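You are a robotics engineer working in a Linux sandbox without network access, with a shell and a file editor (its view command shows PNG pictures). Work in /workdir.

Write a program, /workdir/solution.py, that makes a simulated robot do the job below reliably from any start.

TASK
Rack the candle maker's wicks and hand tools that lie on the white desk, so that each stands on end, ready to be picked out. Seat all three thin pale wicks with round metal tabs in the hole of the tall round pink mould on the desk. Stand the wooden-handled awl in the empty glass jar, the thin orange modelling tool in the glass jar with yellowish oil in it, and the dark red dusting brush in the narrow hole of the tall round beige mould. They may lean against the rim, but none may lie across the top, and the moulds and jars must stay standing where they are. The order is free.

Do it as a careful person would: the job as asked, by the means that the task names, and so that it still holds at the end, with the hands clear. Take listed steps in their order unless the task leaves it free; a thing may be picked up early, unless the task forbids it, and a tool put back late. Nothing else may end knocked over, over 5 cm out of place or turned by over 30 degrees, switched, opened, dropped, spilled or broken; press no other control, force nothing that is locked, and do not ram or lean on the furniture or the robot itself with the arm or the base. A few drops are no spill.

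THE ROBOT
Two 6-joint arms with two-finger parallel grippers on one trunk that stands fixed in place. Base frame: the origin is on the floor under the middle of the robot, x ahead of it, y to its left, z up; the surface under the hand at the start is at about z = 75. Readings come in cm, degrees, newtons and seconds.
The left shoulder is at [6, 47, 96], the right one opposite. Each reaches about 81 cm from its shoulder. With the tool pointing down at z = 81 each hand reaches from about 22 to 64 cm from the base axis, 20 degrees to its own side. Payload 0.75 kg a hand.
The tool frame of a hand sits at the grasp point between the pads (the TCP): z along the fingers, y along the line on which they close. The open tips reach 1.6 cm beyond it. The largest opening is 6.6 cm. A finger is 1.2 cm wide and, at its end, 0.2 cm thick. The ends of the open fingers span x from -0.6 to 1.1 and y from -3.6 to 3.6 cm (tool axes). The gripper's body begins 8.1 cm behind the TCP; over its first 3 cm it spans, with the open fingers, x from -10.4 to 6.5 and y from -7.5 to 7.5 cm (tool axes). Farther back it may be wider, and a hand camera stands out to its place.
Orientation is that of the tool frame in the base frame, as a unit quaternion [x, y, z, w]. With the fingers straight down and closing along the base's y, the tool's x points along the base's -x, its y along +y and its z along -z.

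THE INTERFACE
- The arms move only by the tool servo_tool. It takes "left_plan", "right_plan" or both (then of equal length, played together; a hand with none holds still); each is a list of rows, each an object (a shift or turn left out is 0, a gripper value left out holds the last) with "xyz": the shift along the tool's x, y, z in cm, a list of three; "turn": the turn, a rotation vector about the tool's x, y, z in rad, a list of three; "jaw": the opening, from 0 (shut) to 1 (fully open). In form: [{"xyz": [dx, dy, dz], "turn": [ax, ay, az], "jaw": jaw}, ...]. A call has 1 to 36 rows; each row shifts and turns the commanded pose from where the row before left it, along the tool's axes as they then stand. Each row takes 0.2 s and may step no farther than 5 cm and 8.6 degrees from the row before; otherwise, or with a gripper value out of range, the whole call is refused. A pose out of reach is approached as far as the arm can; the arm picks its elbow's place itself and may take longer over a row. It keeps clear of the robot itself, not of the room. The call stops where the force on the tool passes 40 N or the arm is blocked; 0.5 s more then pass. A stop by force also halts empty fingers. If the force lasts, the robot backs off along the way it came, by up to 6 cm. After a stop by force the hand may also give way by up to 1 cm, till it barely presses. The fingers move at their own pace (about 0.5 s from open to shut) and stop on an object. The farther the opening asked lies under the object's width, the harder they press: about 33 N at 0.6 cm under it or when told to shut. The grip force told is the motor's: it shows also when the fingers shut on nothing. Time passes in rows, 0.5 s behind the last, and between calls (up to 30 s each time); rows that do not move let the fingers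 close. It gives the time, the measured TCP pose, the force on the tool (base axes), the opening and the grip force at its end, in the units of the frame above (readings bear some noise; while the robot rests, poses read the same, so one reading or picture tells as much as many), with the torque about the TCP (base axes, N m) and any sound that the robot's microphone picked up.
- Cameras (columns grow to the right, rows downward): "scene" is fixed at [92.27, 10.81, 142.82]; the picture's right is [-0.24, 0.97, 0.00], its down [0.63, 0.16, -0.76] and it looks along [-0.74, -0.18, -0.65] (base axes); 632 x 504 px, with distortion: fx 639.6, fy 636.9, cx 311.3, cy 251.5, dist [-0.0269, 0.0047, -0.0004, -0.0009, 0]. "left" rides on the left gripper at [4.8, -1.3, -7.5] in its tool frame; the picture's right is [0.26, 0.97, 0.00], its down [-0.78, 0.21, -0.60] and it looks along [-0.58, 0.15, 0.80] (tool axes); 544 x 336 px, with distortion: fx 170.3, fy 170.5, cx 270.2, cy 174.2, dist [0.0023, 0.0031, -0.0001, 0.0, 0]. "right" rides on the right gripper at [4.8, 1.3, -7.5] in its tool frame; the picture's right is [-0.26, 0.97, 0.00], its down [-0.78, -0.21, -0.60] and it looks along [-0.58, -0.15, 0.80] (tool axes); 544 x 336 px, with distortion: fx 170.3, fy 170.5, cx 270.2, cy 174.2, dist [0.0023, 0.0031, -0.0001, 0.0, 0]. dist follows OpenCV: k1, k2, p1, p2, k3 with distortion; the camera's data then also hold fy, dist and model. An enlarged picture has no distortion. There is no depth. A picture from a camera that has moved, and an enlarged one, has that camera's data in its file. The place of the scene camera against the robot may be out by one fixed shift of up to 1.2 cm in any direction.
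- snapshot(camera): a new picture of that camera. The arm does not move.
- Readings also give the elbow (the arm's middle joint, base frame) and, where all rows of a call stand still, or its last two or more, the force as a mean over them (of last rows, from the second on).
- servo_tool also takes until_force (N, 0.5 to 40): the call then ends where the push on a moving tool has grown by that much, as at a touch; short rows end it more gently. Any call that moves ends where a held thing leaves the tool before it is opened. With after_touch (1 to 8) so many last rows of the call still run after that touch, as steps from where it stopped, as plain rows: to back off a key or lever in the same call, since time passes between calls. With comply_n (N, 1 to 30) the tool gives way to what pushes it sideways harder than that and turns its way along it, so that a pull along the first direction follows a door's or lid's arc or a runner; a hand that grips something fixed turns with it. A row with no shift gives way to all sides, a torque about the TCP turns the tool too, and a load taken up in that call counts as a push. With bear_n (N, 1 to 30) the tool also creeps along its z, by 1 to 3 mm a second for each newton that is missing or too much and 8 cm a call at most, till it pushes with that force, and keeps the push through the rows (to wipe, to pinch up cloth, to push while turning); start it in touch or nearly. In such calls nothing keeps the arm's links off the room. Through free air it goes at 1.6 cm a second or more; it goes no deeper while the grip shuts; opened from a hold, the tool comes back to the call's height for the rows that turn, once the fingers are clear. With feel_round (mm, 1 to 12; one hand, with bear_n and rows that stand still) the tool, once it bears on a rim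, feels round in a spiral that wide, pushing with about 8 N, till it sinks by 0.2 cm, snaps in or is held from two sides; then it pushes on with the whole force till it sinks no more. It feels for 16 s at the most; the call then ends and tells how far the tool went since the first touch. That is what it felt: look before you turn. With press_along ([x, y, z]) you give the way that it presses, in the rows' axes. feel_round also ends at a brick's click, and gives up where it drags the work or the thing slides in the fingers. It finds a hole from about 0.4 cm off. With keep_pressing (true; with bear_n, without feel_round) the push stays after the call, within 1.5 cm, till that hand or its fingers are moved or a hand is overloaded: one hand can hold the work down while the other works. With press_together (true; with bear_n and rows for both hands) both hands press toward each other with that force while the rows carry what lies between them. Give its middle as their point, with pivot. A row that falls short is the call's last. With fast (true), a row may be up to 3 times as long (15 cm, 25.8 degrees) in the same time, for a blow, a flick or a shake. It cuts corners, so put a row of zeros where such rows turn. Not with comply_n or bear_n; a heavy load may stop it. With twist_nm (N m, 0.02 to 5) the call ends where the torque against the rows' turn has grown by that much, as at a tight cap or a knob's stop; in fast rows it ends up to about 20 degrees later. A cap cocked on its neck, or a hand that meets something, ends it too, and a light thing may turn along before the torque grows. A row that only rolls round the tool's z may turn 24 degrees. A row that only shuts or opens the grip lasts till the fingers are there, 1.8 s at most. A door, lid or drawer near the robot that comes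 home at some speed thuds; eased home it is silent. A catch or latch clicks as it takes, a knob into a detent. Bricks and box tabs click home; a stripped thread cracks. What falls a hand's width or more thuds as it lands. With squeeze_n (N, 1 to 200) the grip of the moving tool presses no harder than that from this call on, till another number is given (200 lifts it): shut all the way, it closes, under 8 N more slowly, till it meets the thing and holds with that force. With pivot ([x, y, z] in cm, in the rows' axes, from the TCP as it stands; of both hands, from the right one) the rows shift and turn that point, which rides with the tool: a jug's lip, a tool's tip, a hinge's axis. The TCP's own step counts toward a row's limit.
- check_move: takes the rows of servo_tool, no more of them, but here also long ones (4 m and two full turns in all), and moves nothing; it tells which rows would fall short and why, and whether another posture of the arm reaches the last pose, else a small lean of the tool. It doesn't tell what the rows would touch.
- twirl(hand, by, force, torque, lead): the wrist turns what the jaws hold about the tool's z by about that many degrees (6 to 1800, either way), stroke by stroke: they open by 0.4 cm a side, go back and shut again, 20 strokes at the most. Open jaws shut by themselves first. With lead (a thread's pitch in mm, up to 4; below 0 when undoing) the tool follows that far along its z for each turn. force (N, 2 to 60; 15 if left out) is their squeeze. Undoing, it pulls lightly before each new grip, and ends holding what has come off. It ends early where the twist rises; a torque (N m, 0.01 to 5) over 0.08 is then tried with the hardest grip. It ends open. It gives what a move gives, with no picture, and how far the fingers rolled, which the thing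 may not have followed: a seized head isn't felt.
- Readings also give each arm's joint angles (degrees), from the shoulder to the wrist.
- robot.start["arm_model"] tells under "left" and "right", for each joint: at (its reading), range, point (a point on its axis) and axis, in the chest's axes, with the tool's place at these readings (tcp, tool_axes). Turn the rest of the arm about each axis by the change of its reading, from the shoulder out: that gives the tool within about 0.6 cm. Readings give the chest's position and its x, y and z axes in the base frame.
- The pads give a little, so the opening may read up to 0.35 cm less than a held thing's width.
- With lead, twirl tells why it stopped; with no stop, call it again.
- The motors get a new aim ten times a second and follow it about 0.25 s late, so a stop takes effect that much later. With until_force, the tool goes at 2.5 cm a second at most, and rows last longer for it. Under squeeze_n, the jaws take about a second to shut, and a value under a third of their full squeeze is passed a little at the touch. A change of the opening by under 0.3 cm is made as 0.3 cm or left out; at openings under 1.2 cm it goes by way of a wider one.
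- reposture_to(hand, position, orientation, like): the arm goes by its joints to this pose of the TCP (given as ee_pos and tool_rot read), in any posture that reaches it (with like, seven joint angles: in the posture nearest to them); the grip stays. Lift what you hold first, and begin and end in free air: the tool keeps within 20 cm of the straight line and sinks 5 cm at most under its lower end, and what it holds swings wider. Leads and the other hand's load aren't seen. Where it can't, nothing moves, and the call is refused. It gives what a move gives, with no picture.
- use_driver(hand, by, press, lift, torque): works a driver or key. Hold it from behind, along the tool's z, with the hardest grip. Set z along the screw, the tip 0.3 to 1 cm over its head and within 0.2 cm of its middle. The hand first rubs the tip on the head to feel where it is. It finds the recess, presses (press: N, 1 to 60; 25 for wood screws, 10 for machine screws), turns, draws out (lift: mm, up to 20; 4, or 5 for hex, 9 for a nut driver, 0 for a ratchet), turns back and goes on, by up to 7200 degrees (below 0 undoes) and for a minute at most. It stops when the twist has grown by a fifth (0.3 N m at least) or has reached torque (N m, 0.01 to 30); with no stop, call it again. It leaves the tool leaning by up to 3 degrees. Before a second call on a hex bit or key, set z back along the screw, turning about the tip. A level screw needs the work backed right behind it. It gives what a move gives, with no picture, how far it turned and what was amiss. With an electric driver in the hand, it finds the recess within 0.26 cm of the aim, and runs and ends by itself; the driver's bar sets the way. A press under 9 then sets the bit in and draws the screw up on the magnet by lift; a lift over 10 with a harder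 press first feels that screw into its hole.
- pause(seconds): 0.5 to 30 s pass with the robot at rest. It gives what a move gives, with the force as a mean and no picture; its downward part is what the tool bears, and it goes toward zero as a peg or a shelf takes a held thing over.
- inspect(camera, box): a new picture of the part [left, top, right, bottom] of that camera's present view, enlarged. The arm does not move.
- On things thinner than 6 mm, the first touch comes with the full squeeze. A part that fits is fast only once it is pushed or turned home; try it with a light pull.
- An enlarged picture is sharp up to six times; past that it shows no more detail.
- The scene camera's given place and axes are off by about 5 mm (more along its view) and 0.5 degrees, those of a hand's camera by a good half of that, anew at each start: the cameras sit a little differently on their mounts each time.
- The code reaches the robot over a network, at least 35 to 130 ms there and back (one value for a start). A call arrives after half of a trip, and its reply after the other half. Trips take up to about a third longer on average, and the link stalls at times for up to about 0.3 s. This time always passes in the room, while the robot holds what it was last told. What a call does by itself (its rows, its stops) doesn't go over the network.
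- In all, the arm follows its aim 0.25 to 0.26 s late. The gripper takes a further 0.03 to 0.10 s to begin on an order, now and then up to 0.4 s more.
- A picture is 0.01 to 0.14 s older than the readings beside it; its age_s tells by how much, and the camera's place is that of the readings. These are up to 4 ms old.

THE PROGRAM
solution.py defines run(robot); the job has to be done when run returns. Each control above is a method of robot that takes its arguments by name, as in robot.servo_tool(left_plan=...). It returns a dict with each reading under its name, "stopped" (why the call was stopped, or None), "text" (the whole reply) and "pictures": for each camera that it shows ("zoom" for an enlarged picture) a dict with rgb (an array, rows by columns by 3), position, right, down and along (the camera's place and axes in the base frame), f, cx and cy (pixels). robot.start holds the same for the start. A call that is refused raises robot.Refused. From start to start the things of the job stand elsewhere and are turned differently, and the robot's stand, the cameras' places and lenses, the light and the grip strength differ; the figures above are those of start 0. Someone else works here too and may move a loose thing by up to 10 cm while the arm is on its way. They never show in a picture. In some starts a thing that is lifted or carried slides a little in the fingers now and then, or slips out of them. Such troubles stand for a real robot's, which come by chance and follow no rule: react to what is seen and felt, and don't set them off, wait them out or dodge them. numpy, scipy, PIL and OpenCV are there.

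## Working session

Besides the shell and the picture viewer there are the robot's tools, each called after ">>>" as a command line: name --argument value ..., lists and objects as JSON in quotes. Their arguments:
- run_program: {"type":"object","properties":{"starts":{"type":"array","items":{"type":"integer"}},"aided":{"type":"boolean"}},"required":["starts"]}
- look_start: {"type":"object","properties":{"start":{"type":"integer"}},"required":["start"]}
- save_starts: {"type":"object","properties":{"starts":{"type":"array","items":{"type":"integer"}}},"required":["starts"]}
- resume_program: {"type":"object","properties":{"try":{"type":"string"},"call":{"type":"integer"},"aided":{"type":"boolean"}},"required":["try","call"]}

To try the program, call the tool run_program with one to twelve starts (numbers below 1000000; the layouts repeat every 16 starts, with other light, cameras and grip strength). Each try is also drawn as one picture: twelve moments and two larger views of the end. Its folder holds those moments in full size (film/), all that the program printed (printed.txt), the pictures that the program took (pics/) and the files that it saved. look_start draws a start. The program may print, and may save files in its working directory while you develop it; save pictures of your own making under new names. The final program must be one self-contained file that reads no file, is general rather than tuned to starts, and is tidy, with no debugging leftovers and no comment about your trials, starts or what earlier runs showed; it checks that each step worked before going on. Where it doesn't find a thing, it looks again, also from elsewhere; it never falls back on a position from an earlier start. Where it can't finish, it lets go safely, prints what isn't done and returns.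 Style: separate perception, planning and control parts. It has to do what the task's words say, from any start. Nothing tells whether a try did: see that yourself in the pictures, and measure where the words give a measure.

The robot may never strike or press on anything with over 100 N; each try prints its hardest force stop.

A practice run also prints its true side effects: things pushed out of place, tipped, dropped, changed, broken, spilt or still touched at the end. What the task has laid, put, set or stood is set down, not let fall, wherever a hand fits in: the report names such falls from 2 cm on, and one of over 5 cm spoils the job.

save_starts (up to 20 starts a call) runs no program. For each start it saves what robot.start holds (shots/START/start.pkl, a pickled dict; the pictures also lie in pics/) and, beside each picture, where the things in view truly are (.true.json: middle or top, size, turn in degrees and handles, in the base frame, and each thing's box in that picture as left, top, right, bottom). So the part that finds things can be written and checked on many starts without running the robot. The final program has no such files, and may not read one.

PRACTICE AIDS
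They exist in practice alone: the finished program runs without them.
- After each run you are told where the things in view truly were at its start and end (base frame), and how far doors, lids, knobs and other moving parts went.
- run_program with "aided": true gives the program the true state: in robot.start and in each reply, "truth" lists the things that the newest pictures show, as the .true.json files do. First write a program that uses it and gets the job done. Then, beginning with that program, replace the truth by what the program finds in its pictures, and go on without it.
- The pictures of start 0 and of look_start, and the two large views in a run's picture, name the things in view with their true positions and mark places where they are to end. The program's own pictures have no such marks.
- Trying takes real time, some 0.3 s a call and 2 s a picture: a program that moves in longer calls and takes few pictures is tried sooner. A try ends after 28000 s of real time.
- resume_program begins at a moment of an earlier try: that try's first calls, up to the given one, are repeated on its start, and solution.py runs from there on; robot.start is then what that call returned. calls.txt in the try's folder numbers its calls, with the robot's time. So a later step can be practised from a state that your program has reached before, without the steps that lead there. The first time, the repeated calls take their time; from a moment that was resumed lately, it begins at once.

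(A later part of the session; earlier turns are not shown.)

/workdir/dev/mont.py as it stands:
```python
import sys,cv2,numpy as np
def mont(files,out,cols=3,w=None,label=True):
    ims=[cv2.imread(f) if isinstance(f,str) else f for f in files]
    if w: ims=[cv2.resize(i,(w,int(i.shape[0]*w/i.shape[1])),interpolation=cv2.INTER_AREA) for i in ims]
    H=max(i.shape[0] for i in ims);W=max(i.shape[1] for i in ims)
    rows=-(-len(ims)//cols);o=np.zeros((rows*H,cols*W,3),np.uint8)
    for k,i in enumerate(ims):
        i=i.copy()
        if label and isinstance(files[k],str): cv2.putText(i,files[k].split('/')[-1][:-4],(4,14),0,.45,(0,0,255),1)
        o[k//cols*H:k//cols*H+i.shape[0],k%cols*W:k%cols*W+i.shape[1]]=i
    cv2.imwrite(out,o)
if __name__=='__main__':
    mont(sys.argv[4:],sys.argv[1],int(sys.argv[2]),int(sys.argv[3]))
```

View /workdir/tmp/a.png

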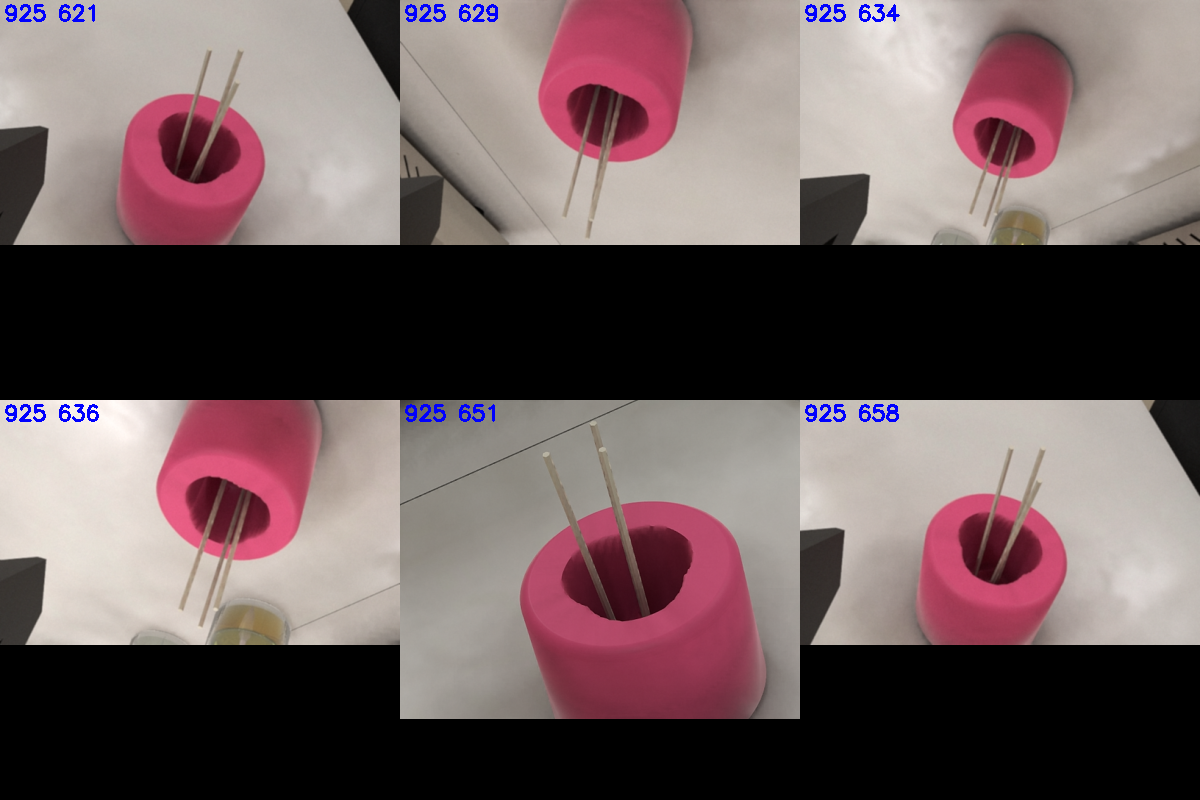

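>>> run_program --starts '[934,935,936,937,938,939,940,941,942,943,944,945]'

```text
start 934: the program ran to its end; ended at 496 s after 624 calls; force stops 0; side effects: none; picture: runs/086_start934/film.png
truly, at the start (base frame, cm): tabbed wick middle [27.0, 25.0, 75.3], turned -90.0 degrees; tall pink tulip mould middle [52.5, 28.8, 78.0], turned -105.0 degrees; tabbed wick middle [37.0, 17.0, 75.4], turned -90.0 degrees; tabbed wick middle [27.0, 33.0, 75.3], turned -90.0 degrees; wooden awl middle [28.9, 4.5, 75.7], turned 0.0 degrees; empty candle jar middle [52.3, 2.5, 78.4], turned -44.0 degrees; orange modelling tool middle [37.5, -9.2, 75.5], turned -81.0 degrees; empty candle jar middle [53.3, 14.4, 78.4], turned -76.0 degrees; dusting brush middle [35.2, -34.0, 75.6], turned -129.0 degrees; tall rosebud mould middle [46.3, -10.0, 78.0], turned 129.0 degrees; warming plate cord middle [59.9, -19.0, 75.7]
truly, at the end (base frame, cm): tabbed wick middle [51.9, 29.7, 82.0], turned 150.0 degrees; tall pink tulip mould middle [52.5, 28.8, 78.0], turned -105.0 degrees; tabbed wick middle [52.2, 28.3, 82.0], turned -153.0 degrees; tabbed wick middle [53.3, 29.2, 82.0], turned 161.0 degrees; wooden awl middle [51.5, 1.2, 81.2], turned 59.0 degrees; empty candle jar middle [52.3, 2.5, 78.4], turned -44.0 degrees; orange modelling tool middle [54.5, 12.0, 82.5], turned 120.0 degrees; empty candle jar middle [53.3, 14.4, 78.4], turned -76.0 degrees; dusting brush middle [47.9, -13.6, 84.8], turned -67.0 degrees; tall rosebud mould middle [46.3, -10.0, 78.0], turned 129.0 degrees
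truly, parts that move: fan button slides from 0 (shut) to 2 (open) mm: -0 at the start, -0 to -0 on the way, -0 at the end; fan rotor turns from 0 (shut) to 360 (open) degrees: 0 at the start, 0 to 0 on the way, 0 at the end; hot plate knob turns from 0 (shut) to 240 (open) degrees: 0 at the start, 0 to 0 on the way, 0 at the end; red warming plate switch turns from -10 (shut) to 10 (open) degrees: -10 at the start, -10 to -10 on the way, -10 at the end; dial turns from 0 (shut) to 355 (open) degrees: 0 at the start, 0 to 0 on the way, 0 at the end; wick case lid turns from 0 (shut) to 125 (open) degrees: -0 at the start, -0 to -0 on the way, -0 at the end; sprung tweezer leaf turns from 0 (shut) to 6 (open) degrees: -0 at the start, -0 to -0 on the way, -0 at the end
Trying again: the modelling tool is not where it was seen
All wicks and tools stand in their holders.

start 935: the program ran to its end; ended at 458 s after 592 calls; force stops 0; side effects: none; picture: runs/086_start935/film.png
truly, at the start (base frame, cm): tabbed wick middle [27.0, 25.0, 75.3], turned -90.0 degrees; tall pink tulip mould middle [42.8, 28.1, 78.0], turned -115.0 degrees; tabbed wick middle [37.0, 17.0, 75.4], turned -90.0 degrees; tabbed wick middle [27.0, 33.0, 75.3], turned -90.0 degrees; wooden awl middle [24.6, -6.9, 75.7], turned -93.0 degrees; empty candle jar middle [44.0, 4.0, 78.4], turned -90.0 degrees; orange modelling tool middle [36.3, -10.9, 75.5], turned -85.0 degrees; empty candle jar middle [51.2, 13.6, 78.4], turned -160.0 degrees; dusting brush middle [41.4, -32.5, 75.6], turned -86.0 degrees; tall rosebud mould middle [47.6, -9.2, 78.0], turned -177.0 degrees; warming plate cord middle [59.9, -19.0, 75.7]; fan button middle [70.4, 9.1, 77.9], slid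 to -0.0 (shut 0.0, open 0.2)
truly, at the end (base frame, cm): tabbed wick middle [43.4, 27.9, 82.0], turned 25.0 degrees; tall pink tulip mould middle [42.8, 28.1, 78.0], turned -115.0 degrees; tabbed wick middle [41.9, 28.3, 82.0], turned -134.0 degrees; tabbed wick middle [43.4, 29.5, 82.0], turned 16.0 degrees; wooden awl middle [44.0, 5.3, 81.8], turned -90.0 degrees; empty candle jar middle [44.0, 4.0, 78.4], turned -90.0 degrees; orange modelling tool middle [53.9, 13.8, 82.5], turned -173.0 degrees; empty candle jar middle [51.2, 13.6, 78.4], turned -160.0 degrees; dusting brush middle [43.9, -10.2, 84.9], turned -168.0 degrees; tall rosebud mould middle [47.6, -9.2, 78.0], turned -177.0 degrees
truly, parts that move: fan button slides from 0 (shut) to 2 (open) mm: -0 at the start, -0 to -0 on the way, -0 at the end; fan rotor turns from 0 (shut) to 360 (open) degrees: 0 at the start, 0 to 0 on the way, 0 at the end; dial turns from 0 (shut) to 355 (open) degrees: 0 at the start, 0 to 0 on the way, 0 at the end; wick case lid turns from 0 (shut) to 125 (open) degrees: -0 at the start, -0 to -0 on the way, -0 at the end
Trying again: the wick is not where it was seen
All wicks and tools stand in their holders.

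start 936: the program ran to its end; ended at 532 s after 672 calls; force stops 0; side effects: none; picture: runs/086_start936/film.png
truly, at the start (base frame, cm): tabbed wick middle [27.0, 25.0, 75.3], turned -90.0 degrees; tall pink tulip mould middle [47.5, 27.8, 78.0], turned -65.0 degrees; tabbed wick middle [37.0, 17.0, 75.4], turned -90.0 degrees; tabbed wick middle [27.0, 33.0, 75.3], turned -90.0 degrees; wooden awl middle [29.5, 6.6, 75.7], turned 162.0 degrees; empty candle jar middle [44.0, 4.0, 78.4], turned -90.0 degrees; orange modelling tool middle [32.1, -8.1, 75.5], turned -104.0 degrees; empty candle jar middle [52.3, 17.2, 78.4], turned 82.0 degrees; dusting brush middle [26.4, -9.3, 75.6], turned 98.0 degrees; tall rosebud mould middle [48.2, -12.0, 78.0], turned -117.0 degrees; warming plate cord middle [59.9, -19.0, 75.7]; warming plate middle [68.8, 31.3, 80.4], turned -88.0 degrees; fan button middle [70.4, 9.1, 77.9], slid to -0.0 (shut 0.0, open 0.2)
truly, at the end (base frame, cm): tabbed wick middle [47.3, 28.8, 82.0], turned 38.0 degrees; tall pink tulip mould middle [47.5, 27.8, 78.0], turned -65.0 degrees; tabbed wick middle [47.0, 27.5, 82.0], turned -110.0 degrees; tabbed wick middle [48.4, 27.7, 82.0], turned 131.0 degrees; wooden awl middle [44.7, 5.3, 81.2], turned -116.0 degrees; empty candle jar middle [44.0, 4.0, 78.4], turned -90.0 degrees; orange modelling tool middle [53.4, 19.7, 82.4], turned -119.0 degrees; empty candle jar middle [52.3, 17.2, 78.4], turned 82.0 degrees; dusting brush middle [47.6, -8.1, 84.8], turned 97.0 degrees; tall rosebud mould middle [48.2, -12.0, 78.0], turned -117.0 degrees
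truly, parts that move: fan button slides from 0 (shut) to 2 (open) mm: -0 at the start, -0 to -0 on the way, -0 at the end; fan rotor turns from 0 (shut) to 360 (open) degrees: 0 at the start, 0 to 0 on the way, 0 at the end; wick case lid turns from 0 (shut) to 125 (open) degrees: -0 at the start, -0 to -0 on the way, -0 at the end; dial turns from 0 (shut) to 355 (open) degrees: 0 at the start, 0 to 0 on the way, 0 at the end
Trying again: the wick caught on its way in
All wicks and tools stand in their holders.

start 937: the program ran to its end; ended at 514 s after 584 calls; force stops 0; side effects: none; picture: runs/086_start937/film.png
truly, at the start (base frame, cm): tabbed wick middle [27.0, 20.0, 75.3], turned -90.0 degrees; tall pink tulip mould middle [40.6, 23.8, 78.0], turned -111.0 degrees; tabbed wick middle [37.0, 12.0, 75.4], turned -90.0 degrees; tabbed wick middle [27.0, 28.0, 75.3], turned -90.0 degrees; wooden awl middle [28.8, 5.8, 75.7], turned -171.0 degrees; empty candle jar middle [44.0, -1.0, 78.4], turned -90.0 degrees; orange modelling tool middle [30.5, -8.0, 75.5], turned -173.0 degrees; empty candle jar middle [51.5, 12.1, 78.4], turned 102.0 degrees; dusting brush middle [35.3, -36.3, 75.6], turned -32.0 degrees; tall rosebud mould middle [50.1, -19.4, 78.0], turned 167.0 degrees
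truly, at the end (base frame, cm): tabbed wick middle [41.3, 23.5, 82.0], turned 143.0 degrees; tall pink tulip mould middle [40.6, 23.8, 78.0], turned -111.0 degrees; tabbed wick middle [39.9, 24.0, 82.0], turned -50.0 degrees; tabbed wick middle [40.1, 22.7, 82.0], turned -51.0 degrees; wooden awl middle [44.0, 0.5, 81.2], turned -90.0 degrees; empty candle jar middle [44.0, -1.0, 78.4], turned -90.0 degrees; orange modelling tool middle [52.8, 14.5, 82.5], turned 61.0 degrees; empty candle jar middle [51.5, 12.1, 78.4], turned 102.0 degrees; dusting brush middle [49.6, -23.3, 84.8], turned -96.0 degrees; tall rosebud mould middle [50.1, -19.4, 78.0], turned 167.0 degrees; small weighing cup middle [16.5, 67.5, 77.3], turned -90.0 degrees
truly, parts that move: fan rotor turns from 0 (shut) to 360 (open) degrees: 0 at the start, 0 to 0 on the way, 0 at the end; fan button slides from 0 (shut) to 2 (open) mm: -0 at the start, -0 to -0 on the way, -0 at the end; warming plate minus key slides from 0 (shut) to 2 (open) mm: -0 at the start, -0 to -0 on the way, -0 at the end; wick case lid turns from 0 (shut) to 125 (open) degrees: -0 at the start, -0 to -0 on the way, -0 at the end; hot plate knob turns from 0 (shut) to 240 (open) degrees: 0 at the start, 0 to 0 on the way, 0 at the end; warming plate plus key slides from 0 (shut) to 2 (open) mm: -0 at the start, -0 to -0 on the way, -0 at the end; dial turns from 0 (shut) to 355 (open) degrees: 0 at the start, 0 to 0 on the way, 0 at the end
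All wicks and tools stand in their holders.

start 938: the program ran to its end; ended at 532 s after 615 calls; force stops 0; side effects: none; picture: runs/086_start938/film.png
truly, at the start (base frame, cm): tabbed wick middle [27.0, 20.0, 75.3], turned -90.0 degrees; tall pink tulip mould middle [54.2, 23.5, 78.0], turned 104.0 degrees; tabbed wick middle [37.0, 12.0, 75.4], turned -90.0 degrees; tabbed wick middle [27.0, 28.0, 75.3], turned -90.0 degrees; wooden awl middle [26.1, -8.1, 75.7], turned -96.0 degrees; empty candle jar middle [44.0, -1.0, 78.4], turned -90.0 degrees; orange modelling tool middle [35.0, -0.3, 75.5], turned 77.0 degrees; empty candle jar middle [51.5, 13.7, 78.4], turned -111.0 degrees; dusting brush middle [40.3, -37.2, 75.6], turned -8.0 degrees; tall rosebud mould middle [52.1, -11.3, 78.0], turned -21.0 degrees; warming plate cord middle [59.9, -24.0, 75.7]; warming plate middle [68.8, 26.3, 80.4], turned -88.0 degrees; fan button middle [70.4, 4.1, 77.9], slid to -0.0 (shut 0.0, open 0.2)
truly, at the end (base frame, cm): tabbed wick middle [54.8, 23.4, 82.0], turned 56.0 degrees; tall pink tulip mould middle [54.2, 23.5, 78.0], turned 105.0 degrees; tabbed wick middle [53.6, 23.0, 82.0], turned 88.0 degrees; tabbed wick middle [53.8, 24.6, 82.0], turned 71.0 degrees; wooden awl middle [44.4, 0.4, 81.2], turned -112.0 degrees; empty candle jar middle [44.0, -1.0, 78.4], turned -90.0 degrees; orange modelling tool middle [54.2, 13.9, 82.4], turned -1.0 degrees; empty candle jar middle [51.5, 13.7, 78.4], turned -111.0 degrees; dusting brush middle [48.2, -11.2, 84.8], turned -179.0 degrees; tall rosebud mould middle [52.1, -11.3, 78.0], turned -21.0 degrees; small weighing cup middle [16.5, 67.5, 77.3], turned -90.0 degrees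; warming plate cord middle [59.9, -24.0, 75.7]
truly, parts that move: fan button slides from 0 (shut) to 2 (open) mm: -0 at the start, -0 to -0 on the way, -0 at the end; fan rotor turns from 0 (shut) to 360 (open) degrees: 0 at the start, 0 to 0 on the way, 0 at the end; dial turns from 0 (shut) to 355 (open) degrees: 0 at the start, 0 to 0 on the way, 0 at the end
All wicks and tools stand in their holders.

start 939: the program ran to its end; ended at 504 s after 608 calls; force stops 0; side effects: none; picture: runs/086_start939/film.png
truly, at the start (base frame, cm): tabbed wick middle [32.0, 25.0, 75.3], turned -90.0 degrees; tall pink tulip mould middle [54.6, 25.6, 78.0], turned 164.0 degrees; tabbed wick middle [42.0, 17.0, 75.4], turned -90.0 degrees; tabbed wick middle [32.0, 33.0, 75.3], turned -90.0 degrees; wooden awl middle [30.2, -4.2, 75.7], turned -105.0 degrees; empty candle jar middle [47.3, -6.6, 78.4], turned -13.0 degrees; orange modelling tool middle [49.6, 4.0, 75.5], turned 6.0 degrees; empty candle jar middle [50.0, 13.0, 78.4], turned -90.0 degrees; dusting brush middle [39.9, -18.9, 75.6], turned 9.0 degrees; tall rosebud mould middle [55.2, -18.8, 78.0], turned -132.0 degrees
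truly, at the end (base frame, cm): tabbed wick middle [55.3, 25.5, 82.0], turned 91.0 degrees; tall pink tulip mould middle [54.6, 25.6, 78.0], turned 164.0 degrees; tabbed wick middle [54.3, 26.6, 82.0], turned -126.0 degrees; tabbed wick middle [54.0, 25.2, 82.0], turned 67.0 degrees; wooden awl middle [48.0, -5.2, 81.2], turned -118.0 degrees; empty candle jar middle [47.3, -6.6, 78.4], turned -13.0 degrees; orange modelling tool middle [52.4, 14.2, 82.5], turned -154.0 degrees; empty candle jar middle [50.0, 13.0, 78.4], turned -90.0 degrees; dusting brush middle [51.6, -17.2, 84.8], turned 152.0 degrees; tall rosebud mould middle [55.2, -18.8, 78.0], turned -132.0 degrees
truly, parts that move: fan button slides from 0 (shut) to 2 (open) mm: -0 at the start, -0 to -0 on the way, -0 at the end; fan rotor turns from 0 (shut) to 360 (open) degrees: 0 at the start, 0 to 0 on the way, 0 at the end; dial turns from 0 (shut) to 355 (open) degrees: 0 at the start, 0 to 0 on the way, 0 at the end; wick case lid turns from 0 (shut) to 125 (open) degrees: -0 at the start, -0 to -0 on the way, -0 at the end
All wicks and tools stand in their holders.

start 940: the program ran to its end; ended at 478 s after 573 calls; force stops 0; side effects: none; picture: runs/086_start940/film.png
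truly, at the start (base frame, cm): tabbed wick middle [27.0, 20.0, 75.3], turned -90.0 degrees; tall pink tulip mould middle [43.8, 21.1, 78.0], turned 163.0 degrees; tabbed wick middle [37.0, 12.0, 75.4], turned -90.0 degrees; tabbed wick middle [27.0, 28.0, 75.3], turned -90.0 degrees; wooden awl middle [35.7, 20.9, 75.7], turned 99.0 degrees; empty candle jar middle [49.4, -3.7, 78.4], turned 95.0 degrees; orange modelling tool middle [31.0, -3.8, 75.5], turned -147.0 degrees; empty candle jar middle [53.2, 16.9, 78.4], turned -174.0 degrees; dusting brush middle [39.5, -25.5, 75.6], turned 1.0 degrees; tall rosebud mould middle [43.7, -16.6, 78.0], turned 86.0 degrees; warming plate middle [68.8, 26.3, 80.4], turned -88.0 degrees; warming plate cord middle [59.9, -24.0, 75.7]; grey petal veiner middle [70.4, 48.5, 76.4], turned -83.0 degrees
truly, at the end (base frame, cm): tabbed wick middle [44.2, 22.2, 82.0], turned 52.0 degrees; tall pink tulip mould middle [43.8, 21.1, 78.0], turned 163.0 degrees; tabbed wick middle [44.5, 20.8, 82.0], turned -113.0 degrees; tabbed wick middle [43.1, 21.1, 82.0], turned 97.0 degrees; wooden awl middle [49.3, -2.3, 81.2], turned -84.0 degrees; empty candle jar middle [49.4, -3.7, 78.4], turned 96.0 degrees; orange modelling tool middle [52.7, 14.2, 82.4], turned 81.0 degrees; empty candle jar middle [53.2, 16.9, 78.4], turned -174.0 degrees; dusting brush middle [45.5, -20.2, 84.8], turned -64.0 degrees; tall rosebud mould middle [43.7, -16.6, 78.0], turned 86.0 degrees; warming plate cord middle [59.9, -24.0, 75.7]
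truly, parts that move: fan rotor turns from 0 (shut) to 360 (open) degrees: 0 at the start, 0 to 0 on the way, 0 at the end; fan button slides from 0 (shut) to 2 (open) mm: -0 at the start, -0 to -0 on the way, -0 at the end; warming plate minus key slides from 0 (shut) to 2 (open) mm: -0 at the start, -0 to -0 on the way, -0 at the end; warming plate plus key slides from 0 (shut) to 2 (open) mm: -0 at the start, -0 to -0 on the way, -0 at the end; wick case lid turns from 0 (shut) to 125 (open) degrees: -0 at the start, -0 to -0 on the way, -0 at the end; dial turns from 0 (shut) to 355 (open) degrees: 0 at the start, 0 to 0 on the way, 0 at the end
All wicks and tools stand in their holders.

start 941: the program ran to its end; ended at 504 s after 634 calls; force stops 0; side effects: none; picture: runs/086_start941/film.png
truly, at the start (base frame, cm): tabbed wick middle [27.0, 20.0, 75.3], turned -90.0 degrees; tall pink tulip mould middle [41.9, 22.3, 78.0], turned 168.0 degrees; tabbed wick middle [37.0, 12.0, 75.4], turned -90.0 degrees; tabbed wick middle [27.0, 28.0, 75.3], turned -90.0 degrees; wooden awl middle [28.8, 4.8, 75.7], turned 39.0 degrees; empty candle jar middle [51.4, -1.3, 78.4], turned 7.0 degrees; orange modelling tool middle [33.1, -11.1, 75.5], turned -73.0 degrees; empty candle jar middle [53.2, 9.5, 78.4], turned 85.0 degrees; dusting brush middle [44.7, -28.2, 75.6], turned 38.0 degrees; tall rosebud mould middle [47.6, -16.9, 78.0], turned -92.0 degrees; warming plate middle [68.8, 26.3, 80.4], turned -88.0 degrees; warming plate cord middle [59.9, -24.0, 75.7]; fan button middle [70.4, 4.1, 77.9], slid to -0.0 (shut 0.0, open 0.2)
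truly, at the end (base frame, cm): tabbed wick middle [42.6, 23.1, 82.0], turned 8.0 degrees; tall pink tulip mould middle [41.9, 22.3, 78.0], turned 168.0 degrees; tabbed wick middle [42.6, 21.8, 82.0], turned -156.0 degrees; tabbed wick middle [41.4, 22.2, 82.0], turned -42.0 degrees; wooden awl middle [51.0, 0.1, 81.2], turned -72.0 degrees; empty candle jar middle [51.4, -1.3, 78.4], turned 7.0 degrees; orange modelling tool middle [50.5, 9.1, 82.4], turned 8.0 degrees; empty candle jar middle [53.2, 9.5, 78.4], turned 85.0 degrees; dusting brush middle [45.4, -13.7, 84.9], turned 122.0 degrees; tall rosebud mould middle [47.6, -16.9, 78.0], turned -92.0 degrees; small weighing cup middle [16.5, 67.5, 77.3], turned -90.0 degrees
truly, parts that move: fan button slides from 0 (shut) to 2 (open) mm: -0 at the start, -0 to -0 on the way, -0 at the end; fan rotor turns from 0 (shut) to 360 (open) degrees: 0 at the start, 0 to 0 on the way, 0 at the end; wick case lid turns from 0 (shut) to 125 (open) degrees: -0 at the start, -0 to -0 on the way, -0 at the end; dial turns from 0 (shut) to 355 (open) degrees: 0 at the start, 0 to 0 on the way, 0 at the end
Trying again: the awl is not where it was seen
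Trying again: the brush is not where it was seen
All wicks and tools stand in their holders.

start 942: the program ran to its end; ended at 537 s after 613 calls; force stops 0; side effects: none; picture: runs/086_start942/film.png
truly, at the start (base frame, cm): tabbed wick middle [32.0, 20.0, 75.3], turned -90.0 degrees; tall pink tulip mould middle [52.8, 23.4, 78.0], turned 14.0 degrees; tabbed wick middle [42.0, 12.0, 75.4], turned -90.0 degrees; tabbed wick middle [32.0, 28.0, 75.3], turned -90.0 degrees; wooden awl middle [31.6, 9.7, 75.7], turned 72.0 degrees; empty candle jar middle [49.0, -4.4, 78.4], turned 74.0 degrees; orange modelling tool middle [36.3, -5.4, 75.5], turned -147.0 degrees; empty candle jar middle [56.7, 8.9, 78.4], turned -75.0 degrees; dusting brush middle [32.8, -22.5, 75.6], turned 38.0 degrees; tall rosebud mould middle [54.4, -15.4, 78.0], turned 87.0 degrees; warming plate cord middle [64.9, -24.0, 75.7]; warming plate middle [73.8, 26.3, 80.4], turned -88.0 degrees
truly, at the end (base frame, cm): tabbed wick middle [51.7, 23.7, 82.0], turned -117.0 degrees; tall pink tulip mould middle [52.8, 23.4, 78.0], turned 14.0 degrees; tabbed wick middle [52.7, 22.7, 82.0], turned -154.0 degrees; tabbed wick middle [53.2, 24.0, 82.0], turned -141.0 degrees; wooden awl middle [48.1, -5.6, 81.2], turned 55.0 degrees; empty candle jar middle [49.0, -4.4, 78.4], turned 74.0 degrees; orange modelling tool middle [56.2, 6.2, 82.4], turned 85.0 degrees; empty candle jar middle [56.7, 8.9, 78.4], turned -75.0 degrees; dusting brush middle [56.3, -19.1, 84.8], turned -64.0 degrees; tall rosebud mould middle [54.4, -15.4, 78.0], turned 87.0 degrees
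truly, parts that move: fan rotor turns from 0 (shut) to 360 (open) degrees: 0 at the start, 0 to 0 on the way, 0 at the end; fan button slides from 0 (shut) to 2 (open) mm: -0 at the start, -0 to -0 on the way, -0 at the end; hot plate knob turns from 0 (shut) to 240 (open) degrees: 0 at the start, 0 to 0 on the way, 0 at the end; warming plate minus key slides from 0 (shut) to 2 (open) mm: -0 at the start, -0 to -0 on the way, -0 at the end; warming plate plus key slides from 0 (shut) to 2 (open) mm: -0 at the start, -0 to -0 on the way, -0 at the end; red warming plate switch turns from -10 (shut) to 10 (open) degrees: -10 at the start, -10 to -10 on the way, -10 at the end; dial turns from 0 (shut) to 355 (open) degrees: 0 at the start, 0 to 0 on the way, 0 at the end; wick case lid turns from 0 (shut) to 125 (open) degrees: -0 at the start, -0 to -0 on the way, -0 at the end
All wicks and tools stand in their holders.

start 943: the program ran to its end; ended at 536 s after 654 calls; force stops 0; side effects: none; picture: runs/086_start943/film.png
truly, at the start (base frame, cm): tabbed wick middle [27.0, 20.0, 75.3], turned -90.0 degrees; tall pink tulip mould middle [49.0, 23.5, 78.0], turned 70.0 degrees; tabbed wick middle [37.0, 12.0, 75.4], turned -90.0 degrees; tabbed wick middle [27.0, 28.0, 75.3], turned -90.0 degrees; wooden awl middle [26.5, 2.6, 75.7], turned -98.0 degrees; empty candle jar middle [54.2, 1.9, 78.4], turned -90.0 degrees; orange modelling tool middle [44.8, -7.7, 75.5], turned -7.0 degrees; empty candle jar middle [54.3, 11.8, 78.4], turned -82.0 degrees; dusting brush middle [37.1, -35.9, 75.6], turned -70.0 degrees; tall rosebud mould middle [50.1, -15.1, 78.0], turned 106.0 degrees; warming plate cord middle [59.9, -24.0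, 75.7]
truly, at the end (base frame, cm): tabbed wick middle [49.1, 22.2, 82.0], turned 125.0 degrees; tall pink tulip mould middle [49.0, 23.5, 78.0], turned 70.0 degrees; tabbed wick middle [48.4, 23.3, 82.0], turned -159.0 degrees; tabbed wick middle [48.4, 25.3, 81.9], turned 47.0 degrees; wooden awl middle [53.3, 0.7, 81.2], turned 52.0 degrees; empty candle jar middle [54.2, 1.9, 78.4], turned -90.0 degrees; orange modelling tool middle [51.6, 12.1, 82.4], turned -4.0 degrees; empty candle jar middle [54.3, 11.8, 78.4], turned -82.0 degrees; dusting brush middle [48.1, -11.7, 84.8], turned 120.0 degrees; tall rosebud mould middle [50.1, -15.1, 78.0], turned 106.0 degrees; warming plate cord middle [59.9, -24.0, 75.7]
truly, parts that move: fan rotor turns from 0 (shut) to 360 (open) degrees: 0 at the start, 0 to 0 on the way, 0 at the end; fan button slides from 0 (shut) to 2 (open) mm: -0 at the start, -0 to -0 on the way, -0 at the end; dial turns from 0 (shut) to 355 (open) degrees: 0 at the start, 0 to 0 on the way, 0 at the end; wick case lid turns from 0 (shut) to 125 (open) degrees: -0 at the start, -0 to -0 on the way, -0 at the end
Trying again: the wick is not where it was seen
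Trying again: the modelling tool is not where it was seen
Trying again: the brush is not where it was seen
All wicks and tools stand in their holders.

start 944: the program ran to its end; ended at 515 s after 615 calls; force stops 0; side effects: none; picture: runs/086_start944/film.png
truly, at the start (base frame, cm): tabbed wick middle [27.0, 20.0, 75.3], turned -90.0 degrees; tall pink tulip mould middle [41.8, 21.4, 78.0], turned -148.0 degrees; tabbed wick middle [37.0, 12.0, 75.4], turned -90.0 degrees; tabbed wick middle [27.0, 28.0, 75.3], turned -90.0 degrees; wooden awl middle [24.3, 5.0, 75.7], turned -96.0 degrees; empty candle jar middle [50.3, -5.6, 78.4], turned -169.0 degrees; orange modelling tool middle [34.2, -11.8, 75.5], turned -89.0 degrees; empty candle jar middle [49.4, 7.4, 78.4], turned -178.0 degrees; dusting brush middle [24.8, -21.8, 75.6], turned -86.0 degrees; tall rosebud mould middle [46.7, -23.8, 78.0], turned 87.0 degrees
truly, at the end (base frame, cm): tabbed wick middle [41.9, 20.6, 82.0], turned 82.0 degrees; tall pink tulip mould middle [41.8, 21.4, 78.0], turned -148.0 degrees; tabbed wick middle [41.2, 21.9, 82.0], turned 146.0 degrees; tabbed wick middle [42.5, 21.9, 82.0], turned 45.0 degrees; wooden awl middle [49.9, -7.0, 81.2], turned 67.0 degrees; empty candle jar middle [50.3, -5.6, 78.4], turned -169.0 degrees; orange modelling tool middle [51.5, 5.7, 82.5], turned 146.0 degrees; empty candle jar middle [49.4, 7.4, 78.4], turned -178.0 degrees; dusting brush middle [50.6, -24.1, 84.8], turned -2.0 degrees; tall rosebud mould middle [46.7, -23.8, 78.0], turned 87.0 degrees; warming plate cord middle [59.9, -24.0, 75.7]
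truly, parts that move: fan button slides from 0 (shut) to 2 (open) mm: -0 at the start, -0 to -0 on the way, -0 at the end; fan rotor turns from 0 (shut) to 360 (open) degrees: 0 at the start, 0 to 0 on the way, 0 at the end; wick case lid turns from 0 (shut) to 125 (open) degrees: -0 at the start, -0 to -0 on the way, -0 at the end; dial turns from 0 (shut) to 355 (open) degrees: 0 at the start, 0 to 0 on the way, 0 at the end
All wicks and tools stand in their holders.

start 945: the program ran to its end; ended at 473 s after 594 calls; force stops 0; side effects: none; picture: runs/086_start945/film.png
truly, at the start (base frame, cm): tabbed wick middle [27.0, 20.0, 75.3], turned -90.0 degrees; tall pink tulip mould middle [41.9, 21.0, 78.0], turned 91.0 degrees; tabbed wick middle [37.0, 12.0, 75.4], turned -90.0 degrees; tabbed wick middle [27.0, 28.0, 75.3], turned -90.0 degrees; wooden awl middle [31.7, 2.8, 75.7], turned -167.0 degrees; empty candle jar middle [47.0, 4.4, 78.4], turned 73.0 degrees; orange modelling tool middle [28.0, -10.8, 75.5], turned -57.0 degrees; empty candle jar middle [54.5, 15.9, 78.4], turned -12.0 degrees; dusting brush middle [29.8, -34.3, 75.6], turned -67.0 degrees; tall rosebud mould middle [40.1, -15.8, 78.0], turned -93.0 degrees; warming plate cord middle [59.9, -24.0, 75.7]
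truly, at the end (base frame, cm): tabbed wick middle [42.5, 20.5, 82.0], turned 73.0 degrees; tall pink tulip mould middle [41.9, 21.0, 78.0], turned 91.0 degrees; tabbed wick middle [41.5, 21.4, 82.0], turned -98.0 degrees; tabbed wick middle [40.4, 20.0, 82.0], turned -138.0 degrees; wooden awl middle [46.7, 5.8, 81.2], turned -80.0 degrees; empty candle jar middle [47.0, 4.4, 78.4], turned 73.0 degrees; orange modelling tool middle [56.7, 17.5, 82.4], turned -142.0 degrees; empty candle jar middle [54.5, 15.9, 78.4], turned -12.0 degrees; dusting brush middle [40.4, -11.9, 84.8], turned 88.0 degrees; tall rosebud mould middle [40.1, -15.8, 78.0], turned -93.0 degrees; small weighing cup middle [16.5, 67.5, 77.3], turned -90.0 degrees
truly, parts that move: fan rotor turns from 0 (shut) to 360 (open) degrees: 0 at the start, 0 to 0 on the way, 0 at the end; fan button slides from 0 (shut) to 2 (open) mm: -0 at the start, -0 to -0 on the way, -0 at the end; dial turns from 0 (shut) to 355 (open) degrees: 0 at the start, 0 to 0 on the way, 0 at the end
All wicks and tools stand in their holders.
```

```bash
cd /workdir && awk '{printf "%s:%s:%s ", $1,$2,substr($4,1,3)}' runs/086_start935/calls.txt | tr ' ' '\n' | sed -n 365,460p | tr '\n' ' '; echo; ls runs/086_start935/pics | grep png | sed 's/.png//' | awk -F_ '$1>385 && $1<470' | tr '\n' ' '; cat dev/rel.py | head -50; cat dev/relexp.py | head -60
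```

```text
365:278.2:ins 366:278.3:ins 367:278.4:ins 368:278.4:ins 369:278.5:ins 370:278.5:ins 371:278.6:ins 372:278.6:ins 373:278.7:ins 374:281.6:che 375:285.5:ser 376:286.3:ser 377:286.3:sna 378:286.4:ins 379:287.2:ser 380:287.2:ins 381:288.2:ser 382:289.6:ser 383:290.5:ser 384:290.6:sna 385:290.6:ins 386:291.8:ser 387:292.6:ser 388:293.3:ser 389:294.1:ser 390:294.8:ser 391:295.6:ser 392:296.3:ser 393:297.1:ser 394:297.9:ser 395:298.6:ser 396:299.4:ser 397:300.6:ser 398:302.3:ser 399:302.5:che 400:307.8:ser 401:307.9:ins 402:308.0:ins 403:308.1:ins 404:309.6:ser 405:309.7:che 406:313.1:ser 407:313.1:sna 408:313.1:ins 409:313.4:sna 410:313.5:ins 411:314.7:ser 412:315.6:ser 413:316.4:ser 414:317.1:ser 415:318.9:ser 416:320.0:ser 417:320.8:ser 418:321.5:ser 419:321.6:ins 420:321.8:sna 421:321.8:ins 422:322.1:sna 423:322.1:ins 424:322.3:che 425:325.7:ser 426:326.4:ser 427:327.2:ser 428:327.9:ser 429:328.7:ser 430:329.4:ser 431:330.2:ser 432:330.9:ser 433:332.3:ser 434:334.2:ser 435:334.3:che 436:337.7:ser 437:337.7:ins 438:339.5:ser 439:339.6:che 440:341.7:ser 441:341.8:sna 442:341.8:ins 443:342.1:sna 444:342.2:ins 445:342.9:che 446:345.1:ser 447:345.1:ins 448:345.2:ins 449:345.2:ins 450:345.3:ins 451:345.4:ins 452:345.4:ins 453:345.5:ins 454:345.5:ins 455:345.6:ins 456:345.6:ins 457:345.7:ins 458:347.9:che 459:353.3:ser 460:354.1:ser 
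387_zoom 391_left 392_zoom 393_left 394_zoom 397_zoom 398_zoom 399_zoom 400_zoom 401_zoom 402_zoom 403_zoom 404_zoom 405_zoom 406_zoom 407_zoom 412_right 413_zoom 415_zoom 419_right 420_zoom 437_zoom 438_zoom 439_zoom 444_left 445_zoom 446_left 447_zoom 456_zoom 457_left 458_zoom 459_left 460_zoom import numpy as np,cv2
from scipy.spatial.transform import Rotation
np.set_printoptions(precision=2,suppress=True)
HAND='left';MODE=0;DL=4
def run(robot):
    ims=[]
    def show(tag,r=None):
        s=robot.snapshot(camera='scene');T=s['truth']
        a=[o for o in T if o['name']=='wooden awl'][0]
        j=min([o for o in T if o['name']=='empty candle jar'],key=lambda o:np.linalg.norm(np.subtract(o['centre'],a['centre'])))
        p=s['pictures']['scene'];d=np.array(j['centre'])+[0,0,3]-p['position'];u=p['cx']+p['f']*(d@p['right'])/(d@p['along']);v=p['cy']+p['f']*(d@p['down'])/(d@p['along'])
        z=robot.inspect(camera='scene',box=[int(u-70),int(v-65),int(u+60),int(v+65)])['pictures']['zoom']['rgb']
        z=cv2.resize(np.uint8(z)[...,::-1],(400,400),interpolation=cv2.INTER_AREA);cv2.putText(z,tag,(4,20),0,.7,(255,0,0),2);ims.append(z)
        print(tag,np.subtract(a['centre'],j['centre']),a.get('tilt'),a.get('foot_top_z'),j['centre'],r and (r[HAND+'_finger_gap'],r[HAND+'_ft_force']))
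    s=robot.start
    print(Rotation.from_quat(s[HAND+'_tool_rot']).as_matrix().T,s[HAND+'_ee_pos'])
    show('held',s)
    def go(rows): return robot.servo_tool(**{HAND+'_plan':rows})
    if MODE==0:
        show('open',go([{'jaw':5.2/6.6},{},{}]))
    elif MODE==2:
        show('open',go([{'jaw':5.2/6.6},{},{}]))
        for o in (3.2,5.2,2.8,5.2,2.4,5.2): show('%.1f'%o,go([{'jaw':o/6.6},{}]))
    elif MODE==3:
        R=Rotation.from_quat(s[HAND+'_tool_rot']).as_matrix();w=np.array([-.47,-.88,0]);a=np.array([-.235,-.348,.914])
        ax=np.cross([0,0,1],w)*np.radians(DL);arm=3.0*a
        d=Rotation.from_rotvec(ax).apply(arm)-arm-[0,0,0.055*DL]
        r=go([{'xyz':((d@R)/2).tolist(),'turn':((ax@R)/2).tolist()}]*2);show('leant',r)
        print(np.degrees(np.arccos((Rotation.from_quat(r[HAND+'_tool_rot']).as_matrix()@(a@R))[2])))
        show('open',go([{'jaw':5.2/6.6},{},{}]))
    else:
        for o in (1.7,2.1,2.6,3.2,3.8,4.5,5.2): show('%.1f'%o,go([{'jaw':o/6.6}]))
    while len(ims)%4: ims.append(ims[0]*0)
    cv2.imwrite('rel.png',np.vstack([np.hstack(ims[i:i+4]) for i in range(0,len(ims),4)]))

# ---- release experiment (aided)
import traceback,json
KIND,NAME,TRIALS=AWL,'wooden awl',48
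ROD_KINDS_ALL=ROD_KINDS
Desk.wanted=lambda s:[KIND] if s.missing(KIND) else []
class Done(BaseException): pass
PLAN=[]
_ps=plan_seating
def plan_seating(*a,**k):
    p=_ps(*a,**k)
    if not k: PLAN[:]=[p,a[1]]
    return p
_sj=Arm.set_jaws
MODES=[(-1.6,27,()),(-1.6,27,(.4,.8,1.3,1.9,2.6)),(-2.3,32,()),(-2.3,32,(.4,.8,1.3,1.9,2.6))]
def experiment(arm,job):
    rng=np.random.default_rng(int(abs(arm.pose.pos[0])*1000));plan=PLAN[0];half=KIND.length/2
    def truth():
        T=arm.reply.get('truth') or []
        if not any(o['name']==NAME for o in T) or sum(o['name']=='empty candle jar' for o in T)<2: T=arm.robot.snapshot(camera='scene')['truth']
        c=np.array([o for o in T if o['name']==NAME][0]['centre'])
        j=min([np.array(o['centre']) for o in T if o['name']=='empty candle jar'],key=lambda x:np.linalg.norm(x-c))
        return c,np.r_[j[:2],75.8]
    held=job.desk.racked[-1];R0=arm.pose.rot;at=held.axis@R0
    way=np.arctan2(plan.axis[1],plan.axis[0]);w=heading(way);side=np.cross(UP,w)
    c,j=truth();ct=(c-arm.pose.pos)@R0;ct0=ct.copy();R0=turn_between(held.axis,plan.axis)@R0
    f=c-half*held.axis-j
    print('first',np.round([f@w,f@side,f[2],np.degrees(np.arccos(held.axis[2]))],2))
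    out=[];mode=0;j0=j
    for n in range(TRIALS):
        a=arm.pose.rot@at;f=c-half*a-j;g=arm.gap
        rows=[{'jaw':(g+d)/6.6} for d in MODES[mode][2]]+[{'jaw':KIND.release/6.6},{},{}]
        arm._call(arm.robot.servo_tool,**{arm.hand+'_plan':rows})
        c,j=truth();o=level(c-j);r=np.linalg.norm(o)
        out.append([mode,f@w,f@side,f[2],np.degrees(np.arcsin(a@w)),np.degrees(np.arcsin(a@side)),g,c[2],r,np.degrees(np.arctan2(o@side,o@w)),np.linalg.norm(j-j0)])
        json.dump(out,open('rel.json','w'))
        if c[2]<80.5 or r>3: break
        s=(r+2.8)/half;a1=s*unit(o)+np.sqrt(1-s*s)*UP
        R=turn_between(plan.axis,a1)@R0
        arm.shift(c-R@ct0-arm.pose.pos,R@arm.pose.rot.T@arm.command.rot,step=1.0);arm.settle(c,ct0)
        _sj(arm,0.0,wait=1)
        if not arm.holding: break
        at=unit((a1@arm.pose.rot)*[1,0,1])
        c,j=truth();ct=(c-arm.pose.pos)@arm.pose.rot
        mode=(n+1)%len(MODES);seat,lean,_=MODES[mode]
        a=unit(heading(way,(90-lean+rng.uniform(-3,3))*DEG)+side*rng.uniform(-4,4)*DEG)
        foot=(seat+rng.uniform(-.3,.9))*w+rng.uniform(-.5,.5)*side+rng.uniform(0,.4)*UP
        a0=unit(heading(way,(90-lean)*DEG));R=turn_between(R0@at,a)@R0
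        arm.shift(j+foot+half*a+0.8*a-R@ct-arm.pose.pos,R@arm.pose.rot.T@arm.command.rot,step=0.5)
        c,j=truth();j0=j;ct=(c-arm.pose.pos)@arm.pose.rot
        arm.settle(j+foot,ct-half*at)
        c,j=truth()
    out=np.array(out)
    for m in range(len(MODES)): print(m,*['%.1f'%z for z in sorted(out[out[:,0]==m,7]-81.2)[-4:]],end=' | ')
    print(len(out))
def run(robot):
    job=Job(robot)
    def sj(arm,o,wait=0):
        if o==KIND.release and wait==2:
            try: experiment(arm,job)
```

```bash
cd /workdir && d=runs/086_start935/pics; ls $d | grep png | sed 's/.png//' | awk -F_ '$1>460 && $1<485' | tr '\n' ' '; python dev/mont.py tmp/a.png 3 480 $d/439_zoom.png $d/456_zoom.png $d/460_zoom.png $(ls $d/47[0-9]_zoom.png $d/48[0-1]_zoom.png 2>/dev/null | head -3)
```

```text
475_zoom 479_right 480_zoom 481_right 482_zoom 
```

View /workdir/tmp/a.png

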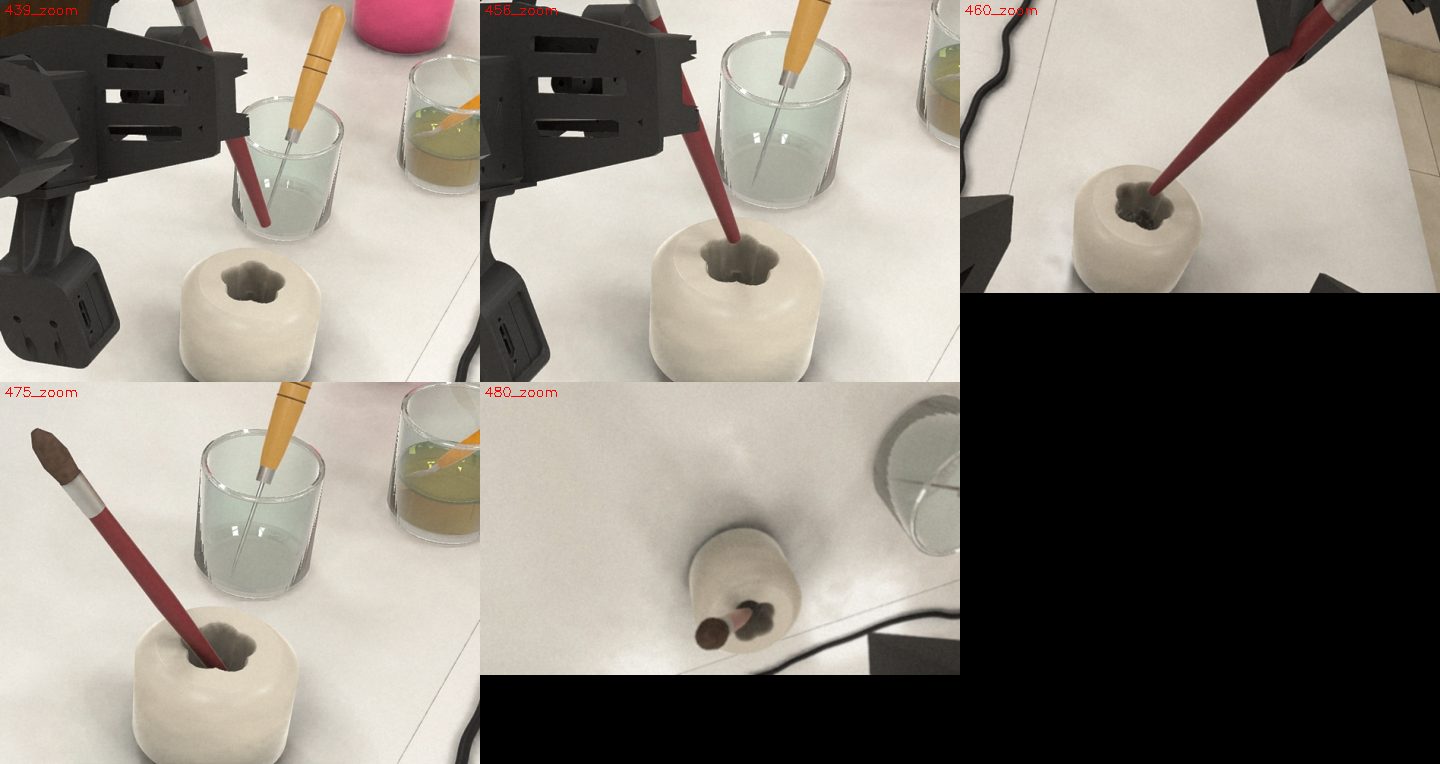

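```bash
cd /workdir && d=runs/086_start935/pics; ls $d | grep png | sed 's/.png//' | awk -F_ '$1>580' | tr '\n' ' '; echo;  ls $d | grep png | sed 's/.png//' | awk -F_ '$1>335 && $1<396' | tr '\n' ' '; python dev/mont.py tmp/a.png 3 520 $(ls $d/*_zoom.png | tail -6 | head -3 | sed 2d) $d/387_zoom.png $d/394_zoom.png $(ls $d/3[67][0-9]_zoom.png | tail -3 | sed 2d)
```

```text
581_zoom 584_zoom 585_zoom 586_zoom 587_zoom 588_zoom 589_zoom 590_zoom 591_zoom 592_zoom 593_zoom 594_zoom 595_zoom 600_left 601_zoom 602_left 603_zoom 606_zoom 610_left 611_zoom 612_left 613_zoom 616_zoom 620_left 621_zoom 622_left 623_zoom 626_zoom 631_right 632_zoom 633_right 634_zoom 
336_zoom 337_zoom 338_zoom 339_zoom 344_right 345_zoom 346_right 347_zoom 351_zoom 352_right 353_zoom 354_right 355_zoom 387_zoom 391_left 392_zoom 393_left 394_zoom ls: cannot access 'runs/086_start935/pics/3[67][0-9]_zoom.png': No such file or directory
```

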